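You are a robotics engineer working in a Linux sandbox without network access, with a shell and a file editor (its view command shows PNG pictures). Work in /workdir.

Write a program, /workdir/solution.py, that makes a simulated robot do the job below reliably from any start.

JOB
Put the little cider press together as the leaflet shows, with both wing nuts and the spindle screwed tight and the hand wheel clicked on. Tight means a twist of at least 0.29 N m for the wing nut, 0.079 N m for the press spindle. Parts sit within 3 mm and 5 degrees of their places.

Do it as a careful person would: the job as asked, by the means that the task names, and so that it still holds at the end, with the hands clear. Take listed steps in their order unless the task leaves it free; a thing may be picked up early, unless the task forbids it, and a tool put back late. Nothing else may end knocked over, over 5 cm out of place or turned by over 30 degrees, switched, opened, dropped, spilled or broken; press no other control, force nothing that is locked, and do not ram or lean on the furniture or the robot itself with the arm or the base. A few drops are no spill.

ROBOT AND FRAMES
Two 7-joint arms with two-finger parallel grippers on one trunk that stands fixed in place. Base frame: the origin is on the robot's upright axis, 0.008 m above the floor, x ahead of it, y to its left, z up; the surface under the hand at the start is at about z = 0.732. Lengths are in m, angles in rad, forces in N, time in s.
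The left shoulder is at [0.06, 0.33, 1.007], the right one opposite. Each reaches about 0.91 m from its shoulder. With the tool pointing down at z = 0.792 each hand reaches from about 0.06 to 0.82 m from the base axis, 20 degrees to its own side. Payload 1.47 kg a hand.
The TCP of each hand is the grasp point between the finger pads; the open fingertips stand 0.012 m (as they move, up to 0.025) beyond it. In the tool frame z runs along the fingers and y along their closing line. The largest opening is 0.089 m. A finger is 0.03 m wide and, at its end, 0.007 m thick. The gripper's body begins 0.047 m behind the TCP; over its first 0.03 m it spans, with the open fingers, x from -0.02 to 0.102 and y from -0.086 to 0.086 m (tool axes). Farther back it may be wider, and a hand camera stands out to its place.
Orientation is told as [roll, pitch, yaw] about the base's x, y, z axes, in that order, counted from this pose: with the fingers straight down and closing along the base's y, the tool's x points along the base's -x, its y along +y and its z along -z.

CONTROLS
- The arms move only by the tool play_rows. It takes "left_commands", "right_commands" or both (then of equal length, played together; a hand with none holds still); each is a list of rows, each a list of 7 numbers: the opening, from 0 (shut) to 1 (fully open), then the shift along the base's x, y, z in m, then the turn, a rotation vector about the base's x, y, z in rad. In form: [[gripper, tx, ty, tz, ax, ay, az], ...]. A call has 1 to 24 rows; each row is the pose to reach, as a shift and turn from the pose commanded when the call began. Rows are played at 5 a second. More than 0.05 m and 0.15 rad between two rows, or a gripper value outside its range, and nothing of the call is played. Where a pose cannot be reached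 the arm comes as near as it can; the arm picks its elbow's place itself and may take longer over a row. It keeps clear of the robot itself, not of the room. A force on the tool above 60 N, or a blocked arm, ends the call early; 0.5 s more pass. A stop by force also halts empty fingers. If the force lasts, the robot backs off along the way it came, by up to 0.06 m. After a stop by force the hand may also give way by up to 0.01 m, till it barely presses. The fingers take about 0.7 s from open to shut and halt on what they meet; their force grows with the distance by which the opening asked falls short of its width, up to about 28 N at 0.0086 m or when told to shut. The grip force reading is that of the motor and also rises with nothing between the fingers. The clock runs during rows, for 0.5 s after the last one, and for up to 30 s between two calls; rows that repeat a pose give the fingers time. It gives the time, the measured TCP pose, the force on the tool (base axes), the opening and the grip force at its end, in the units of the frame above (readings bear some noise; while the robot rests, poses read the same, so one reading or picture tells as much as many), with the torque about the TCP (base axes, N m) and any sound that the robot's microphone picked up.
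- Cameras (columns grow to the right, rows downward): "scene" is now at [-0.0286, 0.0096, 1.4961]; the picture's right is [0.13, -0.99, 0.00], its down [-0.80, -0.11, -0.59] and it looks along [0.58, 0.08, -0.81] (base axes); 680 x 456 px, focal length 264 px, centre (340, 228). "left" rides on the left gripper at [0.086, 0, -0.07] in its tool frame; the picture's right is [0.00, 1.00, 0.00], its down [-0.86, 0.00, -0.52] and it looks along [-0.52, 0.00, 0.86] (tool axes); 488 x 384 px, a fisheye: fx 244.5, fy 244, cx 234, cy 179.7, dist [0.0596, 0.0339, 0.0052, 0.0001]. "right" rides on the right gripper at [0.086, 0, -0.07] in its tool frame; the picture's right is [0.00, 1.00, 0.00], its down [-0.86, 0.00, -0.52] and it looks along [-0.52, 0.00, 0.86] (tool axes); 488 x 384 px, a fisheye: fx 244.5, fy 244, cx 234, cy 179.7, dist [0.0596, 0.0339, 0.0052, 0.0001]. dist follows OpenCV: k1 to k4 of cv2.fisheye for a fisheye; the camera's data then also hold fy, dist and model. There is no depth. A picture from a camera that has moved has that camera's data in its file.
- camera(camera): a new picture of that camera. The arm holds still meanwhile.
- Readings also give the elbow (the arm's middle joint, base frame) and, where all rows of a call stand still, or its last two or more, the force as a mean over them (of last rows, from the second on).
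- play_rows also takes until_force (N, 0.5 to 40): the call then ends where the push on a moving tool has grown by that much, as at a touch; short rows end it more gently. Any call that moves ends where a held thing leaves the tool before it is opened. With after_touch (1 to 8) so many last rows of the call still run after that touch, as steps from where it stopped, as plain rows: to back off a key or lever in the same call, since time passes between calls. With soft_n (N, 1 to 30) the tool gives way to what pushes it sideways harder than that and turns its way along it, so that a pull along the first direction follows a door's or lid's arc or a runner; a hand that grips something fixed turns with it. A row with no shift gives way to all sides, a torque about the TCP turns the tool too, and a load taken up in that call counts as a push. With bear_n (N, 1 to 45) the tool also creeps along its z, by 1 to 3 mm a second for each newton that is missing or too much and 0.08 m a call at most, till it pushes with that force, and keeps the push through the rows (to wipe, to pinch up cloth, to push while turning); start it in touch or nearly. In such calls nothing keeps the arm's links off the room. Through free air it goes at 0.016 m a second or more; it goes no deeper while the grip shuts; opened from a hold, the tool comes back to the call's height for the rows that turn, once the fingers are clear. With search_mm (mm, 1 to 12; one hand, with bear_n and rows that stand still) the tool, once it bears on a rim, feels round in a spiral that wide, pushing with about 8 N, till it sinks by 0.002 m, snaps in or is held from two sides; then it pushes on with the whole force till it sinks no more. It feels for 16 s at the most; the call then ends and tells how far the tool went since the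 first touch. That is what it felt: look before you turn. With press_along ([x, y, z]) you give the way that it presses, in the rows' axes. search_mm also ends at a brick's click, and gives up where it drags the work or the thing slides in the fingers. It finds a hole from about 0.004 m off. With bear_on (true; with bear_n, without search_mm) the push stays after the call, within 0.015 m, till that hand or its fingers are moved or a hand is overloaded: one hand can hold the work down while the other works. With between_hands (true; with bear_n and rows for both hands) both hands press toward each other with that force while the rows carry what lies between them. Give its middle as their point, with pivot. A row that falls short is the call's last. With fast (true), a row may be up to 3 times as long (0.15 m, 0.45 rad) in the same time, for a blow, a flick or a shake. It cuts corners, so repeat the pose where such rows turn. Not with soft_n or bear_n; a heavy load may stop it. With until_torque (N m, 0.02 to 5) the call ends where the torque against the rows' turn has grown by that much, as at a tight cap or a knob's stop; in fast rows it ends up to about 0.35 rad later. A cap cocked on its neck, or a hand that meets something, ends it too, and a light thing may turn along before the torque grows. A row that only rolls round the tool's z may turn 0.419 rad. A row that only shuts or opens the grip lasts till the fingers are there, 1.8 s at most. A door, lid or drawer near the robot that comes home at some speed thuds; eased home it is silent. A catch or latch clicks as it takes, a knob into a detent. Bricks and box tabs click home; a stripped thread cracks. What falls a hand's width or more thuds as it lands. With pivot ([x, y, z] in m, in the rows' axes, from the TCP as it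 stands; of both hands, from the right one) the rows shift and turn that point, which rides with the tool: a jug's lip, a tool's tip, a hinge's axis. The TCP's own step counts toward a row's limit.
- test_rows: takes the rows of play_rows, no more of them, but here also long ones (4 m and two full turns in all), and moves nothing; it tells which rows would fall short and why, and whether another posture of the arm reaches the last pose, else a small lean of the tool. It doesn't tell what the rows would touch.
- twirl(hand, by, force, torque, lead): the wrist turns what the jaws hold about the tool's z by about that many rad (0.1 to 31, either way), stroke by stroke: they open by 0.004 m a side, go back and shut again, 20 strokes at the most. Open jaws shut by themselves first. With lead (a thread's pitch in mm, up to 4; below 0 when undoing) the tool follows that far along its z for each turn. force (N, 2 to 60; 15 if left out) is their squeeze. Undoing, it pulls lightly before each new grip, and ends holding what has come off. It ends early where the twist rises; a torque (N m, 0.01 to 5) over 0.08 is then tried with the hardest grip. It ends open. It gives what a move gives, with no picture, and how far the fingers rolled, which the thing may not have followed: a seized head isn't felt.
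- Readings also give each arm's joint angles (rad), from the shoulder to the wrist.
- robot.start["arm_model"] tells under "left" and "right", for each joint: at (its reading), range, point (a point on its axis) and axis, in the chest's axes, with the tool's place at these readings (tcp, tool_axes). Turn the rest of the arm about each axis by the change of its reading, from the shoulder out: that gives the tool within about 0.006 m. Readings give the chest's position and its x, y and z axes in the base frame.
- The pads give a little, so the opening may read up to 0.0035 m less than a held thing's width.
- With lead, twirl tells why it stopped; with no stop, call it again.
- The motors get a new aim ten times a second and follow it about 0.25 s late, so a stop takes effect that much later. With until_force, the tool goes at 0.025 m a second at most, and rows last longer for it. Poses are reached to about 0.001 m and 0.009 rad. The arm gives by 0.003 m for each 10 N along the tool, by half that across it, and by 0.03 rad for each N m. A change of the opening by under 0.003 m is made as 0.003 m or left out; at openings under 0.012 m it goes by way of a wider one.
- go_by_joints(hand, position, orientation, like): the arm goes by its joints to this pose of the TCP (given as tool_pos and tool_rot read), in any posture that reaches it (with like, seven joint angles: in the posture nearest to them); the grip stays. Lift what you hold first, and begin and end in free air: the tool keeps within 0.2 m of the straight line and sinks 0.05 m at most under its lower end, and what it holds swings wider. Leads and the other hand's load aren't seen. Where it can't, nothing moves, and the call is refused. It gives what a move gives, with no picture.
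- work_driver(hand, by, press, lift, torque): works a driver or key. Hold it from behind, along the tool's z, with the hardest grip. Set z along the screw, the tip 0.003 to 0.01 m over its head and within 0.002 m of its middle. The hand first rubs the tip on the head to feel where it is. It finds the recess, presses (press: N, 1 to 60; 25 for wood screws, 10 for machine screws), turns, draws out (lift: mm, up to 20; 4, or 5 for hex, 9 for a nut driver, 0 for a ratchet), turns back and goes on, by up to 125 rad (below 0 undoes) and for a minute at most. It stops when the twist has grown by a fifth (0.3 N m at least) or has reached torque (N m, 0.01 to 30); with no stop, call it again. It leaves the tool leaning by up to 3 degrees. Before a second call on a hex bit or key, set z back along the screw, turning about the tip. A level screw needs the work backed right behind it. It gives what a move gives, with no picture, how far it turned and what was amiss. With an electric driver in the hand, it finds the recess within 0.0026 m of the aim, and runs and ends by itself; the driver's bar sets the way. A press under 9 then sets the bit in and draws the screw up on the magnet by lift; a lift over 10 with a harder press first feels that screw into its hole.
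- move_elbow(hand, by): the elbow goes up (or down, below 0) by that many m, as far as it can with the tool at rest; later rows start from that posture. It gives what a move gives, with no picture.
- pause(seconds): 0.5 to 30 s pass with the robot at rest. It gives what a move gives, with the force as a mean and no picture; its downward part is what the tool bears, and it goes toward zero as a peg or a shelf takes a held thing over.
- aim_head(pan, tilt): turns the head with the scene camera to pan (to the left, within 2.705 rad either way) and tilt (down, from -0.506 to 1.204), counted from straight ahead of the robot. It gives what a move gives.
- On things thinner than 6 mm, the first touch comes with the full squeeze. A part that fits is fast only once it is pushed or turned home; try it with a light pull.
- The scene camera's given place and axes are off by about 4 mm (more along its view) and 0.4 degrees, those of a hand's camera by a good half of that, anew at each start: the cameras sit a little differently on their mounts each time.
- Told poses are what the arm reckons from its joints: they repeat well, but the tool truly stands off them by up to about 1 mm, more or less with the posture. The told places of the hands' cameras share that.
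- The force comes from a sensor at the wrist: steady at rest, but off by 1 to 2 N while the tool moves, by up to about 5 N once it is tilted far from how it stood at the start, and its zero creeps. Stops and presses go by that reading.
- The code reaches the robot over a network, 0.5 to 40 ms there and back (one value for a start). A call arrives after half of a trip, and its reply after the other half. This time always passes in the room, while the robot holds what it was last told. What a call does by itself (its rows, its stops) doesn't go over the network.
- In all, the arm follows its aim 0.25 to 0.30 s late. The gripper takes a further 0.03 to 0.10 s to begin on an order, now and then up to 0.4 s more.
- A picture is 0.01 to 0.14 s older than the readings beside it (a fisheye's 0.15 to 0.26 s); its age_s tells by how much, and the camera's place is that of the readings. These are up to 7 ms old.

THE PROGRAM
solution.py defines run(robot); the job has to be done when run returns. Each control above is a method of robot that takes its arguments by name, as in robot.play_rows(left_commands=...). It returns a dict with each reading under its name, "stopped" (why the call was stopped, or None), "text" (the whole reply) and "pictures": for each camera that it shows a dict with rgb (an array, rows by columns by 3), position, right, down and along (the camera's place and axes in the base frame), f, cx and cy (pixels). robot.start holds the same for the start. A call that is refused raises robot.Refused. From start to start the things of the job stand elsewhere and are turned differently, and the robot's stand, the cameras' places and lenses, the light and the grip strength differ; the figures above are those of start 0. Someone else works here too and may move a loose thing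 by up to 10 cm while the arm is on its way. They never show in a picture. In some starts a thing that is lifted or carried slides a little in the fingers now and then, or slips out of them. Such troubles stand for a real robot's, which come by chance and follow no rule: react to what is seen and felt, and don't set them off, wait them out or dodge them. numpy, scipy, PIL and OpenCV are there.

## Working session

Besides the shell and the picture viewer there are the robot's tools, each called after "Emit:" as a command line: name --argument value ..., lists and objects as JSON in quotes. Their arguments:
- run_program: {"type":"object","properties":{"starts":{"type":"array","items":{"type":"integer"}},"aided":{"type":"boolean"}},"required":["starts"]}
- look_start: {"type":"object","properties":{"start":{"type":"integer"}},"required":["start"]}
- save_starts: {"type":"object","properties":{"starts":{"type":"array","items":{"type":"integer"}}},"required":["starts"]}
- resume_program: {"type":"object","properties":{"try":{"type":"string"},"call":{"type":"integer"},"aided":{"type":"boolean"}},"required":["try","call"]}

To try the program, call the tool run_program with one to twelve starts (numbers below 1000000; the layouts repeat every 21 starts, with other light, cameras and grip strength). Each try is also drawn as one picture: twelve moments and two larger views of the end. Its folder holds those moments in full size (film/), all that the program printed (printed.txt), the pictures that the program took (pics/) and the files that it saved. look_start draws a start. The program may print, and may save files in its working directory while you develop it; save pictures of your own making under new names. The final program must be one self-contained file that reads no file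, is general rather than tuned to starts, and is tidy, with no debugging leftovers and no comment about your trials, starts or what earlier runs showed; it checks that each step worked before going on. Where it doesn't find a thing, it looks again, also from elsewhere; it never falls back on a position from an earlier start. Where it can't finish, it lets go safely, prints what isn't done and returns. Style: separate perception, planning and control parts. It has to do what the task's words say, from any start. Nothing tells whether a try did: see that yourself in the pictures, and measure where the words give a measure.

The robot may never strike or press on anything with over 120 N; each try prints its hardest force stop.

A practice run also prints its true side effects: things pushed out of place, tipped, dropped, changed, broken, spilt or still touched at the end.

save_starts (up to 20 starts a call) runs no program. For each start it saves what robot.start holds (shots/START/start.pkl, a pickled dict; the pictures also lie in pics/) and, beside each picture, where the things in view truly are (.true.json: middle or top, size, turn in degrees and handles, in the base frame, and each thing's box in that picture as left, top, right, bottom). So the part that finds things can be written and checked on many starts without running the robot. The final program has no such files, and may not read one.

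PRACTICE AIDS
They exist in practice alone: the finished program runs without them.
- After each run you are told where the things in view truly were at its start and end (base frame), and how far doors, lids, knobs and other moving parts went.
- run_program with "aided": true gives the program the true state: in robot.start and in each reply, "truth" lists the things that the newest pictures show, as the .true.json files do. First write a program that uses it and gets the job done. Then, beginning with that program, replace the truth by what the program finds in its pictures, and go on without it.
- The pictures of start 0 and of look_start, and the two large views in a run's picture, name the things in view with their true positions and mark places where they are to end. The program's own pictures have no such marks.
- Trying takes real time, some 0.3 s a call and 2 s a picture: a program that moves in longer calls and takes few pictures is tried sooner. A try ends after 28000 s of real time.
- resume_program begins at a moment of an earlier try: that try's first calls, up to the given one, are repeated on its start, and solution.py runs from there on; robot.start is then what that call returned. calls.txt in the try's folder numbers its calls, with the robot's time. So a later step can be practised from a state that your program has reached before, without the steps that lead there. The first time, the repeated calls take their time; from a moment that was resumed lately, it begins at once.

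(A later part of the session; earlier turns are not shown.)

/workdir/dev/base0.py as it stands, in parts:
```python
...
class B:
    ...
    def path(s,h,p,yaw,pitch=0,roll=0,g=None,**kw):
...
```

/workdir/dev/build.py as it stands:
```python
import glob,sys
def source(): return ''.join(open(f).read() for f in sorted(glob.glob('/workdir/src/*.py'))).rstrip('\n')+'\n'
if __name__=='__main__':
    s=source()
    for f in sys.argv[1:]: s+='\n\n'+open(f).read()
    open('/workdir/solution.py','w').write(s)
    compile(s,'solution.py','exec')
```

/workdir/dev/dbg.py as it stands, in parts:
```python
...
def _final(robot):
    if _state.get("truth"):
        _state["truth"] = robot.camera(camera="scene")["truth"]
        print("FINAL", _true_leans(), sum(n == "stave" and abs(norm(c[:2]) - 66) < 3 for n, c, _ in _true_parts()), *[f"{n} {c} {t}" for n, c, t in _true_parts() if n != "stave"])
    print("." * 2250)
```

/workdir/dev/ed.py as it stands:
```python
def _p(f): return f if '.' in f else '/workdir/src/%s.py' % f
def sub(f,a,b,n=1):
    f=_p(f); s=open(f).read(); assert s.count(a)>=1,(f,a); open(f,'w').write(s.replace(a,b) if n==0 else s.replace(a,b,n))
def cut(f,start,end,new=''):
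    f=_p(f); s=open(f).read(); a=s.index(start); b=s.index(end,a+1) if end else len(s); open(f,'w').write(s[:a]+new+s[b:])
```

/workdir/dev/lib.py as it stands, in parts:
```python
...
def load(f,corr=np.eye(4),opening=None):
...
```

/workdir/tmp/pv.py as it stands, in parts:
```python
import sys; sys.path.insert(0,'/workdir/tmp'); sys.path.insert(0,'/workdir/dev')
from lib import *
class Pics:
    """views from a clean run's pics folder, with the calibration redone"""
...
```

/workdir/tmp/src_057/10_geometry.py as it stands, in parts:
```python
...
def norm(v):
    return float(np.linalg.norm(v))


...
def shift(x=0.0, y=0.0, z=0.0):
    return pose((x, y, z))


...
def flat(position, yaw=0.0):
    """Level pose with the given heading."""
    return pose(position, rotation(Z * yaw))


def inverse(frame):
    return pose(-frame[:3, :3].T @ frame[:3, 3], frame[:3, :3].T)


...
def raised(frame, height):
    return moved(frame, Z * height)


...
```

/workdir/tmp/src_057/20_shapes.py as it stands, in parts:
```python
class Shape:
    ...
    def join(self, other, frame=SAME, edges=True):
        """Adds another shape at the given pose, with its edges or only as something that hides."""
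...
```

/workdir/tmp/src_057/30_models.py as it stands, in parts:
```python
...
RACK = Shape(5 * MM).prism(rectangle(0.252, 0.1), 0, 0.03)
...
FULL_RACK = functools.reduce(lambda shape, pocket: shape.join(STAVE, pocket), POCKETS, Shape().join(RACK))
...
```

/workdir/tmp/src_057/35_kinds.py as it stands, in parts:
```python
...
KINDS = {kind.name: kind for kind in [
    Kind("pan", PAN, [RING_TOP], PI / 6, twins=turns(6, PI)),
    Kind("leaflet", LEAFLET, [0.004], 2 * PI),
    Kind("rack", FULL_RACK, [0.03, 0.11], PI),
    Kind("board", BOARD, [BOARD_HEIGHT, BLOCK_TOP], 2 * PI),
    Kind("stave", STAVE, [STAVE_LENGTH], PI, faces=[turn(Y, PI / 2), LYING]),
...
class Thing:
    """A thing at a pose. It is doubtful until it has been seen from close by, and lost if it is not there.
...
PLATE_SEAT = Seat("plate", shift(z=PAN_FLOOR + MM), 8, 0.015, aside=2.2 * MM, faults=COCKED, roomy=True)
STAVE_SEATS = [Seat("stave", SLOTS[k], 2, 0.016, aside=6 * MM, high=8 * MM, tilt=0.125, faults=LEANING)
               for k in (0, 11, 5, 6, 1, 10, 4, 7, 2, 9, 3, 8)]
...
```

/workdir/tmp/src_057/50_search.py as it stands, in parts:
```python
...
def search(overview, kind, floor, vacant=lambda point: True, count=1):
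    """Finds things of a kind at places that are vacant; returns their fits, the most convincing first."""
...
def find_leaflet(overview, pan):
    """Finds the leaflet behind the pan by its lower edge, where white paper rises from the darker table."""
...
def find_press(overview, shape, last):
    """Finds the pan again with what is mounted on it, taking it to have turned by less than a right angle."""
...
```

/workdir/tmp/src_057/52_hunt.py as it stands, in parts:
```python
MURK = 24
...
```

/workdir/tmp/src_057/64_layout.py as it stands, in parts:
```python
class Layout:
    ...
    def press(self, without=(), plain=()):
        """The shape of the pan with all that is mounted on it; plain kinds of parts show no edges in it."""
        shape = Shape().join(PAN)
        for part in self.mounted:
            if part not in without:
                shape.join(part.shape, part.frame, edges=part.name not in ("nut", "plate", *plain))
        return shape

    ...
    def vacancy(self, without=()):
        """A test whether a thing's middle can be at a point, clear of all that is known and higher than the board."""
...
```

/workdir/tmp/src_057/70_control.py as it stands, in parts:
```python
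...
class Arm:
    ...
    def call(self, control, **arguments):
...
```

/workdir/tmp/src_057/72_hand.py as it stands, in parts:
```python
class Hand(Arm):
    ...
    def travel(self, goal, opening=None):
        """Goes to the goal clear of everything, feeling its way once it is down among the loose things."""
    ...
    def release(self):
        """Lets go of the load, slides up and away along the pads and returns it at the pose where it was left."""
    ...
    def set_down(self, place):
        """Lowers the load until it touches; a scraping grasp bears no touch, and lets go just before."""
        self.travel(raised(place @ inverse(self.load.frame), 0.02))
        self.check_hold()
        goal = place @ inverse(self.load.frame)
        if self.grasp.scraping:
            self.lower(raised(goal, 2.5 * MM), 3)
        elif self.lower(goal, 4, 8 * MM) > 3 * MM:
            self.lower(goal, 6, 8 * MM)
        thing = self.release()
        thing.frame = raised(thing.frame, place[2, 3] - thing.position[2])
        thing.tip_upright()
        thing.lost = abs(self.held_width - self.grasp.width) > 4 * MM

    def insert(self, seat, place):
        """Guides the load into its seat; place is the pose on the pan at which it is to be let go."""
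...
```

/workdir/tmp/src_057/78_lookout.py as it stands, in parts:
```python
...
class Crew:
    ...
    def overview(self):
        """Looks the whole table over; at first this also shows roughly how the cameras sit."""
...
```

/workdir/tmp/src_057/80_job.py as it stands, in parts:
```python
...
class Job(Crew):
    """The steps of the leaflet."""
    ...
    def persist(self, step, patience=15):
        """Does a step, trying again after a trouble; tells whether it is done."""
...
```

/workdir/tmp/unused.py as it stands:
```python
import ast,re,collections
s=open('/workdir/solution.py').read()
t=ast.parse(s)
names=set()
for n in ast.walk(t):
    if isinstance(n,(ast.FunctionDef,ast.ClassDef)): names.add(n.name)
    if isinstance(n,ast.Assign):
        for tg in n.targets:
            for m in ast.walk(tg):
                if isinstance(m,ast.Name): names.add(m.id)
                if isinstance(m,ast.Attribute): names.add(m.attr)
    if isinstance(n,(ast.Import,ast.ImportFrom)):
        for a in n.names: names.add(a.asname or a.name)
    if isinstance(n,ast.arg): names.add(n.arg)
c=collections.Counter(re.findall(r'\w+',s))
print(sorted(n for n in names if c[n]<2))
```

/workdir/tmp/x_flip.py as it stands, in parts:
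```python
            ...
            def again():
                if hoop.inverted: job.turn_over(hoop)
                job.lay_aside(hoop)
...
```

```bash
cd /workdir; tail -90 runs/057_start207/calls.txt | awk '{printf "%s:%s:%s ", $1,$2,substr($4,1,4)}'; ls runs/057_start207/pics/*.png | tail -8; ls runs/057_start207/film; cat src/70_control.py
```

```text
380:757.8:play 381:760.7:play 382:762.5:play 383:763.6:play 384:766.9:play 385:770.0:play 386:771.3:play 387:774.1:play 388:777.1:play 389:778.4:play 390:779.9:play 391:782.8:play 392:784.2:play 393:785.6:play 394:788.5:play 395:789.9:play 396:791.3:play 397:794.3:play 398:795.8:play 399:797.2:play 400:798.5:play 401:799.9:play 402:802.2:play 403:803.5:play 404:804.9:play 405:806.5:play 406:807.7:play 407:809.0:play 408:810.6:play 409:811.9:play 410:813.2:play 411:814.9:play 412:816.1:play 413:817.4:play 414:819.1:play 415:820.3:play 416:821.6:play 417:823.3:play 418:826.9:play 419:828.2:play 420:829.6:play 421:833.4:play 422:834.7:play 423:836.2:play 424:840.0:play 425:841.4:play 426:842.8:play 427:846.8:play 428:848.1:play 429:849.5:play 430:854.0:play 431:855.3:play 432:856.9:play 433:861.5:play 434:862.9:play 435:864.5:play 436:869.2:play 437:870.5:play 438:872.1:play 439:876.9:play 440:878.3:play 441:879.9:play 442:884.7:play 443:886.1:play 444:887.7:play 445:892.6:play 446:894.0:play 447:895.6:play 448:900.5:play 449:901.9:play 450:903.5:play 451:908.5:play 452:909.8:play 453:911.4:play 454:916.3:play 455:917.6:play 456:919.2:play 457:924.2:play 458:925.5:play 459:927.1:play 460:932.0:play 461:933.3:play 462:935.0:play 463:939.9:play 464:941.3:play 465:942.9:play 466:947.9:play 467:949.2:play 468:950.8:play 469:955.8:play runs/057_start207/pics/404_left.png
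runs/057_start207/pics/406_left.png
runs/057_start207/pics/409_left.png
runs/057_start207/pics/413_left.png
runs/057_start207/pics/415_left.png
runs/057_start207/pics/417_left.png
runs/057_start207/pics/420_left.png
runs/057_start207/pics/425_left.png
00_0s.png
01_44s.png
02_95s.png
03_135s.png
04_176s.png
05_246s.png
06_305s.png
07_420s.png
08_524s.png
09_724s.png
10_848s.png
11_956s.png
# ======================================================================================
# Control
# ======================================================================================

ROLL_LIMIT = 2.95


class Arm:
    """One arm with its hand and camera."""

    def __init__(self, robot, side, readings):
        self.robot, self.side, self.readings = robot, side, readings
        self.kinematics = Kinematics(robot.start, side)
        self.asked = self.opening
        self.correction = SAME
        self.settled = False
        self.sounds = ""

    def _reading(self, name):
        return self.readings[f"{self.side}_{name}"]

    @property
    def pose(self):
        axes = Rotation.from_euler("xyz", self._reading("tool_rot")).as_matrix() @ np.diag([-1.0, 1.0, -1.0])
        return pose(self._reading("tool_pos"), axes)

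    @property
    def opening(self):
        return self._reading("grip_width")

    @property
    def joints(self):
        return np.array(self._reading("joint angles"))

    @property
    def roll(self):
        return self.joints[6]

    @property
    def roll_left(self):
        """How far the tool can still turn clockwise, as seen from behind."""
        return ROLL_LIMIT - self.kinematics.roll_sense * self.roll

    @property
    def force(self):
        return np.array(self._reading("wrist_force"))

    @property
    def torque(self):
        return np.array(self._reading("torque"))

    def call(self, control, **arguments):
        try:
            reply = getattr(self.robot, control)(**arguments)
        except self.robot.Refused as refusal:
            raise Trouble(f"{control} was refused: {refusal}") from refusal
        self.readings.update({name: value for name, value in reply.items() if name != "pictures"})
        self.sounds += str(reply.get("heard", ""))
        return reply

    def play(self, poses, **options):
        """Runs through the poses and returns the last reply; a stop ends the run early."""
        grip = float(np.clip(self.asked / FULL_OPENING, 0, 1))
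        reference = self.pose
        for first in range(0, len(poses), 24):
            chunk = poses[first:first + 24]
            rows = [[grip, *map(float, difference(reference, goal))] for goal in chunk]
            reply = self.call("play_rows", **{f"{self.side}_commands": rows}, **options)
            reference = chunk[-1]
            if reply["stopped"]:
                break
        self.settled = len(poses) > 1 and np.allclose(poses[-1], poses[-2]) and not reply["stopped"]
        return reply

    def move(self, goal, step=0.04, angle=0.13, **options):
        return self.play(straight(self.pose, goal, step, angle), **options)

    def twist(self, angle, sink=0.0, hold=0, **options):
        """Turns the tool clockwise about the upright while it sinks, then holds it for so many rows."""
        count = math.ceil(abs(angle) / 0.148)
        poses = [nudged(self.pose, np.array([0, 0, -sink, 0, 0, -angle]) * (i + 1) / count) for i in range(count)]
        return self.play(poses + poses[-1:] * hold, **options)

    def rest(self, rows=2, **options):
        return self.play([self.pose] * rows, **options)

    def grip(self, opening):
        """Asks for an opening, waits for the fingers and returns the opening that they reached."""
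        self.asked = opening
        self.rest(4)
        return self.opening

    def settle_at(self, goal, point=(0, 0, 0), tolerance=0.4 * MM):
        """Closes in on the goal until the given point of the tool is there, unless something pushes back."""
        unloaded = self.force
        for _ in range(3):
            miss = carry(goal, point) - carry(self.pose, point)
            arrived = norm(miss * (1, 1, 0.5)) < tolerance and norm(difference(self.pose, goal)[3:]) < 0.012
            if arrived or norm(self.force - unloaded) > 7:
                break
            self.play(straight(self.pose, goal, 0.02) + [goal])

    def ease_off(self, unloaded):
        """Gives way to whatever pushes the tool sideways beyond the unloaded reading."""
        for _ in range(3):
            push = (self.force - unloaded) * (1, 1, 0)
            if norm(push) > 1.5:
                self.play([moved(self.pose, 0.3 * MM * unit(push) + 0.15 * MM * push)] * 3)

    def raise_elbow(self):
        """Swings the elbow back up, in steps so small that the tool hardly leaves its place."""
        for _ in range(5):
            change = wrap(self.kinematics.postures([self.pose])[0][0] - self.joints)
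            posture = self.joints + change * 0.6 / max(0.6, abs(change[2]))
            if abs(change[2]) < 0.2 or abs(posture[6]) > ROLL_LIMIT:
                break
            self.call("go_by_joints", hand=self.side, position=self._reading("tool_pos"),
                      orientation=self._reading("tool_rot"), like=posture.tolist())

    def look(self):
        if not self.settled:
            self.rest(2)
        picture = self.call("camera", camera=self.side)["pictures"][self.side]
        return View(picture, self.correction, self.pose, self.opening)
```

View /workdir/runs/057_start207/film.png

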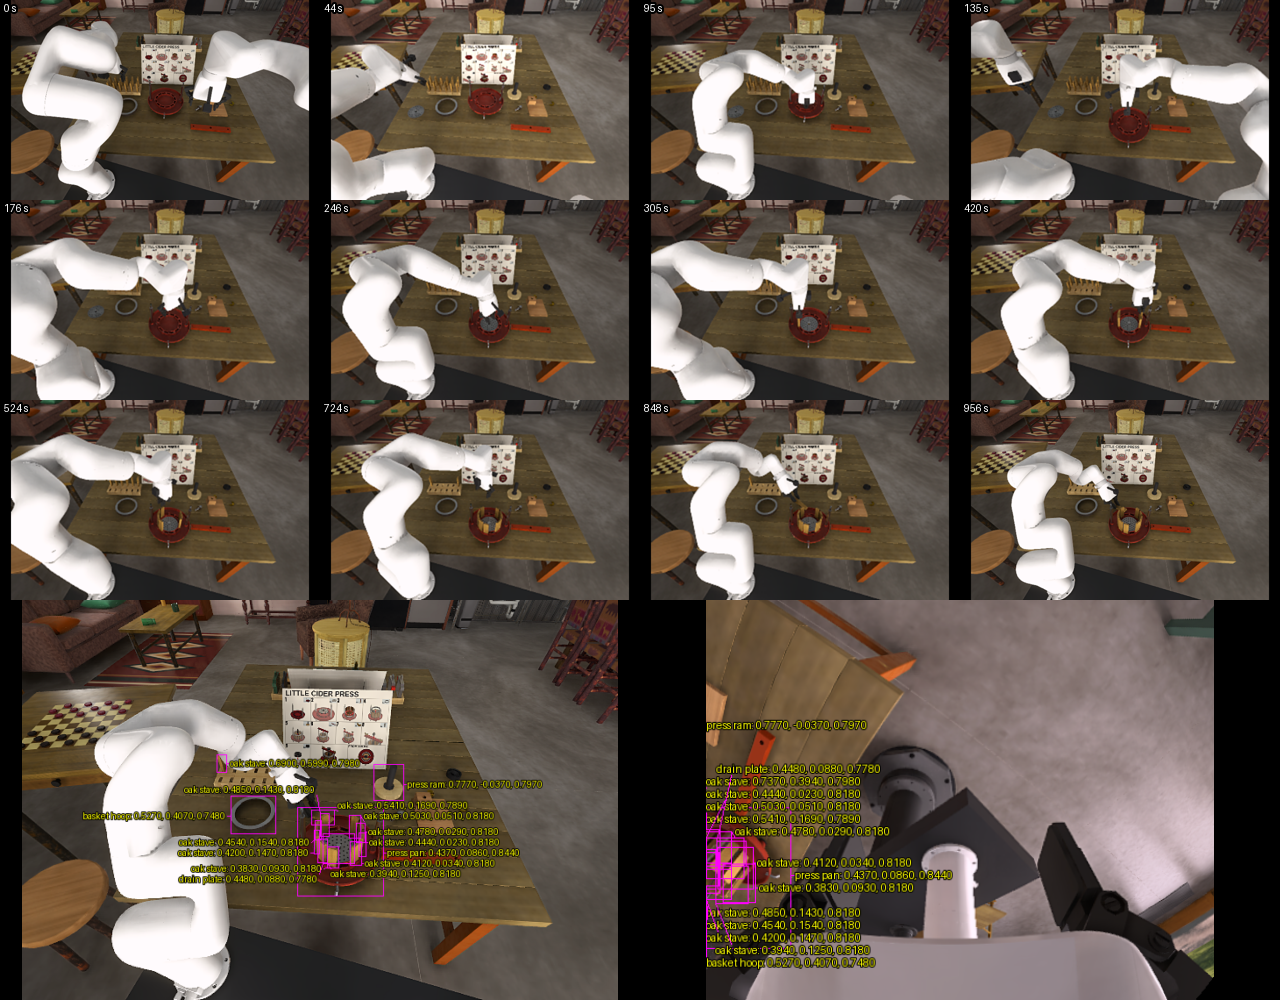

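```bash
cd /workdir && python3 - <<'EOF'
import cv2,numpy as np
r='runs/057_start207/'
ims=[cv2.imread(r+f'pics/{n}_left.png') for n in (409,415,420,425)]
top=np.hstack([cv2.resize(i,(400,315)) for i in ims])
f=[cv2.imread(r+'film/'+n) for n in('10_848s.png','11_956s.png')]
print(f[0].shape)
h,w=f[0].shape[:2]
bot=np.hstack([cv2.resize(i[int(.2*h):int(.75*h),int(.2*w):int(.75*w)],(800,536),interpolation=cv2.INTER_CUBIC) for i in f])
cv2.imwrite('tmp/a.png',np.vstack([top,bot]))
EOF
grep -n camera runs/057_start207/calls.txt | tail -8; sed -n 360,384p runs/057_start207/calls.txt | awk '{printf "%s:%s:%s ", $1,$2,substr($4,1,4)}'
```

```text
(400, 640, 3)
359:359 700.6 s camera
361:361 709.8 s camera
364:364 718.9 s camera
367:367 726.1 s camera
369:369 732.1 s camera
371:371 735.7 s camera
374:374 741.8 s camera
379:379 756.8 s camera
360:709.7:play 361:709.8:came 362:715.2:play 363:718.9:play 364:718.9:came 365:724.4:play 366:726.1:play 367:726.1:came 368:732.1:play 369:732.1:came 370:735.7:play 371:735.7:came 372:741.1:play 373:741.8:play 374:741.8:came 375:751.3:play 376:752.2:play 377:755.9:play 378:756.8:play 379:756.8:came 380:757.8:play 381:760.7:play 382:762.5:play 383:763.6:play 384:766.9:play 
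```

View /workdir/tmp/a.png

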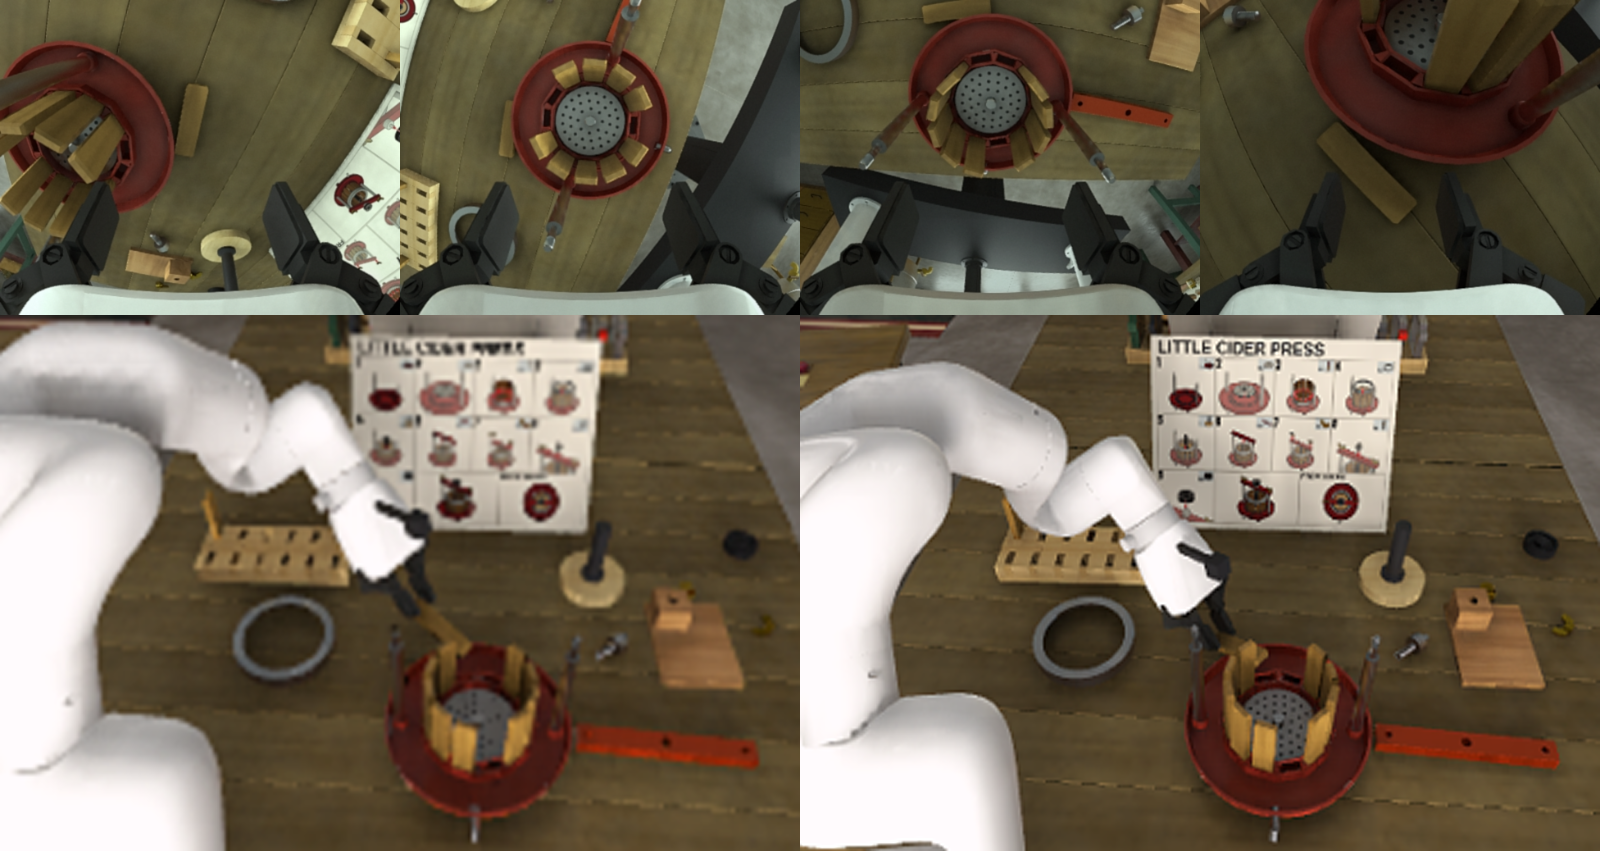

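```bash
cd /workdir && cat > solution.py <<'EOF'
def run(robot):
    print("\n".join(l for l in robot.start["text"].split("\n") if not l.startswith(("right_","chest","head"))))
    robot.camera(camera="left"); robot.camera(camera="scene")
EOF
```

```text
(no output)
```

Emit:
resume_program --try "057_start207" --call 385

```text
start 207: the program ran to its end; ended at 770 s after 2 calls; force stops 0; side effects: press stave is still touched; picture: runs/058_start207/film.png
truly, at the start (base frame, m): press pan middle [0.621, 0.151, 0.844], turned -81.0 degrees; oak stave middle [0.635, 0.586, 0.798], turned -77.0 degrees; oak stave middle [0.69, 0.599, 0.798], turned -77.0 degrees; oak stave middle [0.645, 0.545, 0.798], turned -77.0 degrees; oak stave middle [0.699, 0.558, 0.798], turned -77.0 degrees; oak stave middle [0.654, 0.504, 0.798], turned -77.0 degrees; oak stave middle [0.709, 0.517, 0.798], turned -77.0 degrees; oak stave middle [0.663, 0.463, 0.798], turned -77.0 degrees; oak stave middle [0.718, 0.476, 0.798], turned -77.0 degrees; oak stave middle [0.673, 0.422, 0.798], turned -77.0 degrees; oak stave middle [0.727, 0.435, 0.798], turned -77.0 degrees; oak stave middle [0.682, 0.381, 0.798], turned -77.0 degrees; oak stave middle [0.737, 0.394, 0.798], turned -77.0 degrees; drain plate middle [0.437, 0.594, 0.748], turned 107.0 degrees; basket hoop middle [0.527, 0.407, 0.748], turned -70.0 degrees; press ram middle [0.777, -0.037, 0.797], turned -71.0 degrees
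truly, at the end (base frame, m): press pan middle [0.437, 0.086, 0.844], turned -79.0 degrees; oak stave middle [0.485, 0.143, 0.818], turned -124.0 degrees; oak stave middle [0.69, 0.599, 0.798], turned -77.0 degrees; oak stave middle [0.478, 0.03, 0.818], turned -64.0 degrees; oak stave middle [0.536, 0.25, 0.787], turned -73.0 degrees; oak stave middle [0.454, 0.154, 0.818], turned -94.0 degrees; oak stave middle [0.503, 0.051, 0.818], turned -34.0 degrees; oak stave middle [0.42, 0.147, 0.818], turned -64.0 degrees; oak stave middle [0.412, 0.034, 0.818], turned -124.0 degrees; oak stave middle [0.444, 0.023, 0.818], turned -94.0 degrees; oak stave middle [0.383, 0.093, 0.818], turned -4.0 degrees; oak stave middle [0.395, 0.125, 0.818], turned 146.0 degrees; oak stave middle [0.737, 0.394, 0.798], turned -77.0 degrees; drain plate middle [0.448, 0.088, 0.778], turned 72.0 degrees; basket hoop middle [0.527, 0.407, 0.748], turned -70.0 degrees; press ram middle [0.777, -0.037, 0.797], turned -71.0 degrees
time: 770.0
left_tool_pos: [0.5238, 0.2709, 0.8503]
left_tool_rot: [-0.019, 0.752, 1.894]
left_wrist_force: [-0.3, 0.4, 0.1]
left_torque: [0.0, 0.0, 0.02]
left_grip_width: 0.0267
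left_grip_force: 27.7
left_joint angles: [-0.047, 0.152, -0.084, 2.344, 1.133, 0.843, -2.248]
left_elbow: [0.156, 0.339, 1.2888]
left joints allow a turn about the tool's z of: [0.698, -5.236]
stopped in row 4 (left hand): the force on the tool changed by as much as was asked; the commanded pose now lies on the row's line, as far along as the tool got
```

```bash
cd /workdir && cat > tmp/e3.py <<'EOF'
import sys; sys.path.insert(0,'/workdir/dev')
from ed import *
sub('72_hand','''        """Lowers the load until it touches; a scraping grasp bears no touch, and lets go just before."""
        self.travel(raised(place @ inverse(self.load.frame), 0.02))
''','''        """Lowers the load until it touches; a scraping grasp bears no touch, and lets go just before.

        A load that has swung down in the fingers touches early. It is let go all the same, to be sought again.
        """
        hover = raised(place @ inverse(self.load.frame), 0.02)
        try:
            self.travel(hover)
        except Surprise:
            if norm((self.pose - hover)[:2, 3]) > 0.01:
                raise
            self.release().lost = True
            return
''')
EOF
python3 tmp/e3.py
cat > tmp/t78.py <<'EOF'
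from pv import *
P=Pics('057_start207',flat((0.448,0.088,.738),np.radians(-79))); print(P.support,P.pan[:3,3])
im=P(425).d['rgb']; colour=np.log(np.median(im[205:220,198:212].reshape(-1,3),0)+MURK); print(np.exp(colour)-MURK)
im=P(409).d['rgb']; colour=np.log(np.median(im[135:160,230:242].reshape(-1,3),0)+MURK); print(np.exp(colour)-MURK)
pickle.dump((P.c,P.pan,colour),open('/workdir/tmp/c207.pk','wb'))
EOF
python3 tmp/t78.py; cat > tmp/x.py <<'EOF'
def run(robot):
    base = _pk.load(open('/workdir/shots/18/start.pkl', 'rb'))
    c, pan, colour = _pk.load(open('/workdir/tmp/c207.pk', 'rb'))
    robot.start = {**base, **{k: v for k, v in robot.start.items() if v is not None}}
    job = Job(robot); L = job.layout; L.pan, L.table = pan, pan[2, 3]
    for s, h in job.hands.items(): h.correction = c[s]
    job.hands['left'].call('pause', seconds=.5)
    there = np.array([[.485,.143],[.478,.03],[.454,.154],[.503,.051],[.42,.147],[.412,.034],[.444,.023],[.383,.093],[.395,.125]])
    free = []
    for s in [PLATE_SEAT] + STAVE_SEATS:
        if s is PLATE_SEAT or np.linalg.norm(there - (pan @ s.frame)[:2, 3], axis=1).min() < .008:
            t = Thing(KINDS[s.name], s.frame); t.seat = s; L.mounted.append(t)
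        else: free.append(s)
    ov = job.overview()
    L.pan = find_press(ov, L.press(), L.pan).frame
    L.things = [Thing(KINDS["leaflet"], find_leaflet(ov, L.pan))]
    for name in ("rack", "board", "hoop", "ram", "beam", "wheel", "spindle", "nut", "nut"):
        L.things.append(Thing(KINDS[name], search(ov, KINDS[name], L.table, L.vacancy())[0].frame, RACK if name == "rack" else None))
    L.things[1].shape = FULL_RACK
    t = Thing(KINDS['stave'], shift(.6, .15, .8)); t.colour = colour; t.lost = t.fallen = True; L.things.append(t)
    print(len(free), job.persist(functools.partial(job.mount, free[0])))
    job.persist(job.withdraw); _final(robot)
EOF
python3 dev/build.py dev/dbg.py tmp/x.py
```

```text
0.6352359216165632 [0.45 0.09 0.74]
[64. 54. 28.]
[95. 80. 44.]
```

Emit:
resume_program --try "057_start207" --call 374

```text
start 207: the program ran to its end; ended at 1122 s after 175 calls; force stops 0; side effects: none; picture: runs/059_start207/film.png
truly, at the start (base frame, m): press pan middle [0.621, 0.151, 0.844], turned -81.0 degrees; oak stave middle [0.635, 0.586, 0.798], turned -77.0 degrees; oak stave middle [0.69, 0.599, 0.798], turned -77.0 degrees; oak stave middle [0.645, 0.545, 0.798], turned -77.0 degrees; oak stave middle [0.699, 0.558, 0.798], turned -77.0 degrees; oak stave middle [0.654, 0.504, 0.798], turned -77.0 degrees; oak stave middle [0.709, 0.517, 0.798], turned -77.0 degrees; oak stave middle [0.663, 0.463, 0.798], turned -77.0 degrees; oak stave middle [0.718, 0.476, 0.798], turned -77.0 degrees; oak stave middle [0.673, 0.422, 0.798], turned -77.0 degrees; oak stave middle [0.727, 0.435, 0.798], turned -77.0 degrees; oak stave middle [0.682, 0.381, 0.798], turned -77.0 degrees; oak stave middle [0.737, 0.394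, 0.798], turned -77.0 degrees; drain plate middle [0.437, 0.594, 0.748], turned 107.0 degrees; basket hoop middle [0.527, 0.407, 0.748], turned -70.0 degrees; press ram middle [0.777, -0.037, 0.797], turned -71.0 degrees
truly, at the end (base frame, m): 
  89.  738.4] d [ 0.7  0.  -0.2] [ 0.   0.  -0.4]
   fit_seated  v0169l v0171l sup 0.60 n 265 at [514.5  85.5 766. ] d [-1.3  1.  -2.4] [-0.3  0.1 -1.1]
   leans 0:0 11:-0 5:-1 6:-0 1:-0 10:0 4:-1 7:-0 8:0 2:0 | true []
3 True
   #174 elbow l -0.02
.....................................................................................................................................................................................................................................................................................................................................................................................................................................................................................................................................................................................................................................................................................................................................................................................................................................................................................................................................................................................................................................................................................................................................................................................................................................................................................................................................................................................................................................................................................................................................................................................................................................................................................................................................................................................................................................................................................................................................................................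.....................................................................................................................................................................................................................................................................................................................................................................
```

```bash
cd /workdir; grep -v "fit_press\|^\.\.\.\|elbow\|   search" runs/059_start207/printed.txt | cut -c1-170 | sed -n 1,60p; python3 dev/build.py
```

```text
   find_press  sup 0.51 n 3741 at [449.9  89.  738.5] d [-1.1  0.5 -0.1] [ 0.   0.  -0.1]
   hunt stave v0025l 0.84 [566. 173. 741.] t91 0.63 [567. 181. 760.] t52 0.33 [743. 223. 762.] t106
   hunt stave v0035l 0.71 [567. 172. 747.] t90
   fit_closely stave v0035l v0037l v0040l sup 0.59 n 363 at [550.6 219.  743.9] d [-0.  -0.  -2.8] [ 1.  -3.  -0.1]
   leans 0:0 11:0 5:0 6:0 1:-0 10:0 4:-0 7:-0 8:0 | true []
   fit_resting stave v0054l sup 0.76 n 80 at [552.3 219.8 745.2] d [1.6 0.7 1.3] [ 1.1  0.4 -0.3]
   #56 lower 5N left 0.4 dxy [0.  0.1] F [-0.1  1.   0. ]
   #57 shut 28.8 F [0.  1.5 2.9] tilt 52
   #61 l ! heard: thud
   #62 set down at [570.  270.  744.4]
   hunt stave v0065l 0.67 [594. 264. 743.] t91 0.42 [668. 405. 790.] t143 0.42 [602. 274. 739.] t95
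   hunt stave v0072l 0.68 [594. 264. 742.] t92
   fit_closely stave v0072l v0075l v0080l sup 0.77 n 352 at [633.7 233.7 753.6] d [ 0.1 -0.6  9.6] [-6.7  0.  -0.9]
   fit_resting stave v0084l sup 0.65 n 96 at [554.4 293.9 742.9] d [ 0.   0.2 -0.2] [0.2 0.6 0.7]
   #87 lower 5N left 0.4 dxy [ 0.7 -0.6] F [-0.5  0.7 -0.4]
   #89 shut 26.0 F [-0.3  0.6 -0.4] tilt 25
   fit_held  v0094l sup 0.16 n 64 at [-36.5   0.   44.1] d [-0.4  0.  -0.2] [-0.  -0.2 -0.1]
   fit_swung  v0094l sup 0.37 n 65 at [-40.8   0.4  36.9] d [-4.7  0.4 -7.4] [-0.  -9.6 -0.5]
   #95 lower 4N left 0.7 dxy [ 0.3 -0.1] F [-0.2  0.8  0.5]
   #96 shut 40.0 F [0.1 0.5 0. ] tilt 59
   #97 set down at [510.  270.  738.6]
   fit_closely stave v0100l v0102l sup 0.10 n 253 at [520.1 276.3 738.6] d [10.   6.3  0. ] [-0.  -0.  24.7]
   hunt stave v0110l 0.81 [534. 238. 745.] t89 0.55 [543. 241. 742.] t90 0.54 [536. 240. 756.] t90
   hunt stave v0119l 0.83 [535. 238. 742.] t92
   fit_closely stave v0119l v0121l v0124l sup 0.63 n 385 at [515.7 283.9 742.4] d [-0.4 -0.5 -2. ] [-6.9 11.5  0.3]
   fit_resting stave v0128l sup 0.61 n 97 at [551.6 190.9 743.6] d [-1.4 -0.1  1.3] [ 0.1 -1.2 -0.2]
   #130 lower 5N left 0.2 dxy [0.3 0.2] F [-0.3  0.6 -0.4]
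   #131 shut 26.0 F [-0.3  0.7 -0.2] tilt 0
   fit_held  v0137l sup 0.31 n 68 at [-76.6  -0.6  21.3] d [-1.7 -0.2  0.4] [ 0.   0.9 -0. ]
   fit_swung  v0137l sup 0.48 n 72 at [-46.   -1.1  75.6] d [28.9 -0.6 54.7] [-0.4 49.6  0.8]
   #138 lower 4N left -1.6 dxy [ 0.3 -0.1] F [0.2 0.6 0.4]
   #139 shut 40.0 F [0.1 0.5 0.2] tilt 89
   #140 set down at [510.  270.  738.6]
   fit_closely stave v0143l v0145l sup 0.69 n 190 at [509.6 268.2 738.3] d [-0.9 -1.1 -0.2] [ 0.  -0.  -2.8]
   fit_resting stave v0148l sup 0.59 n 133 at [510.8 269.2 738.3] d [ 1.1  1.  -0.1] [0.  0.  2.9]
   #152 lower 5N left 0.0 dxy [-0.4  0.4] F [ 0.2  0.6 -0.5]
   #153 shut 9.9 F [-0.2  0.8 -0.2] tilt 0
   fit_held  v0158l sup 0.51 n 55 at [ -6.6  -0.5 102.7] d [-2.6 -0.8 -0.4] [ 0.2 -1.5 -0.2]
   #162 lower 5N left -0.5 dxy [-0.3 -1.3] F [ 0.2 -1.3 -0.5]
   #164 eased [ 0.2 -1.   0.3]
   fit_seated  v0169l v0171l sup 0.60 n 265 at [514.5  85.5 766. ] d [-1.3  1.  -2.4] [-0.3  0.1 -1.1]
   leans 0:0 11:-0 5:-1 6:-0 1:-0 10:0 4:-1 7:-0 8:0 2:0 | true []
3 True
```

```bash
cd /workdir && python3 dev/build.py; awk 'length>120' solution.py; python3 tmp/unused.py; cp solution.py tmp/solution_060.py; rm -rf tmp/src_060; cp -r src tmp/src_060; grep -c "_pk\|_dbg" solution.py
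```

```text
[]
0
```

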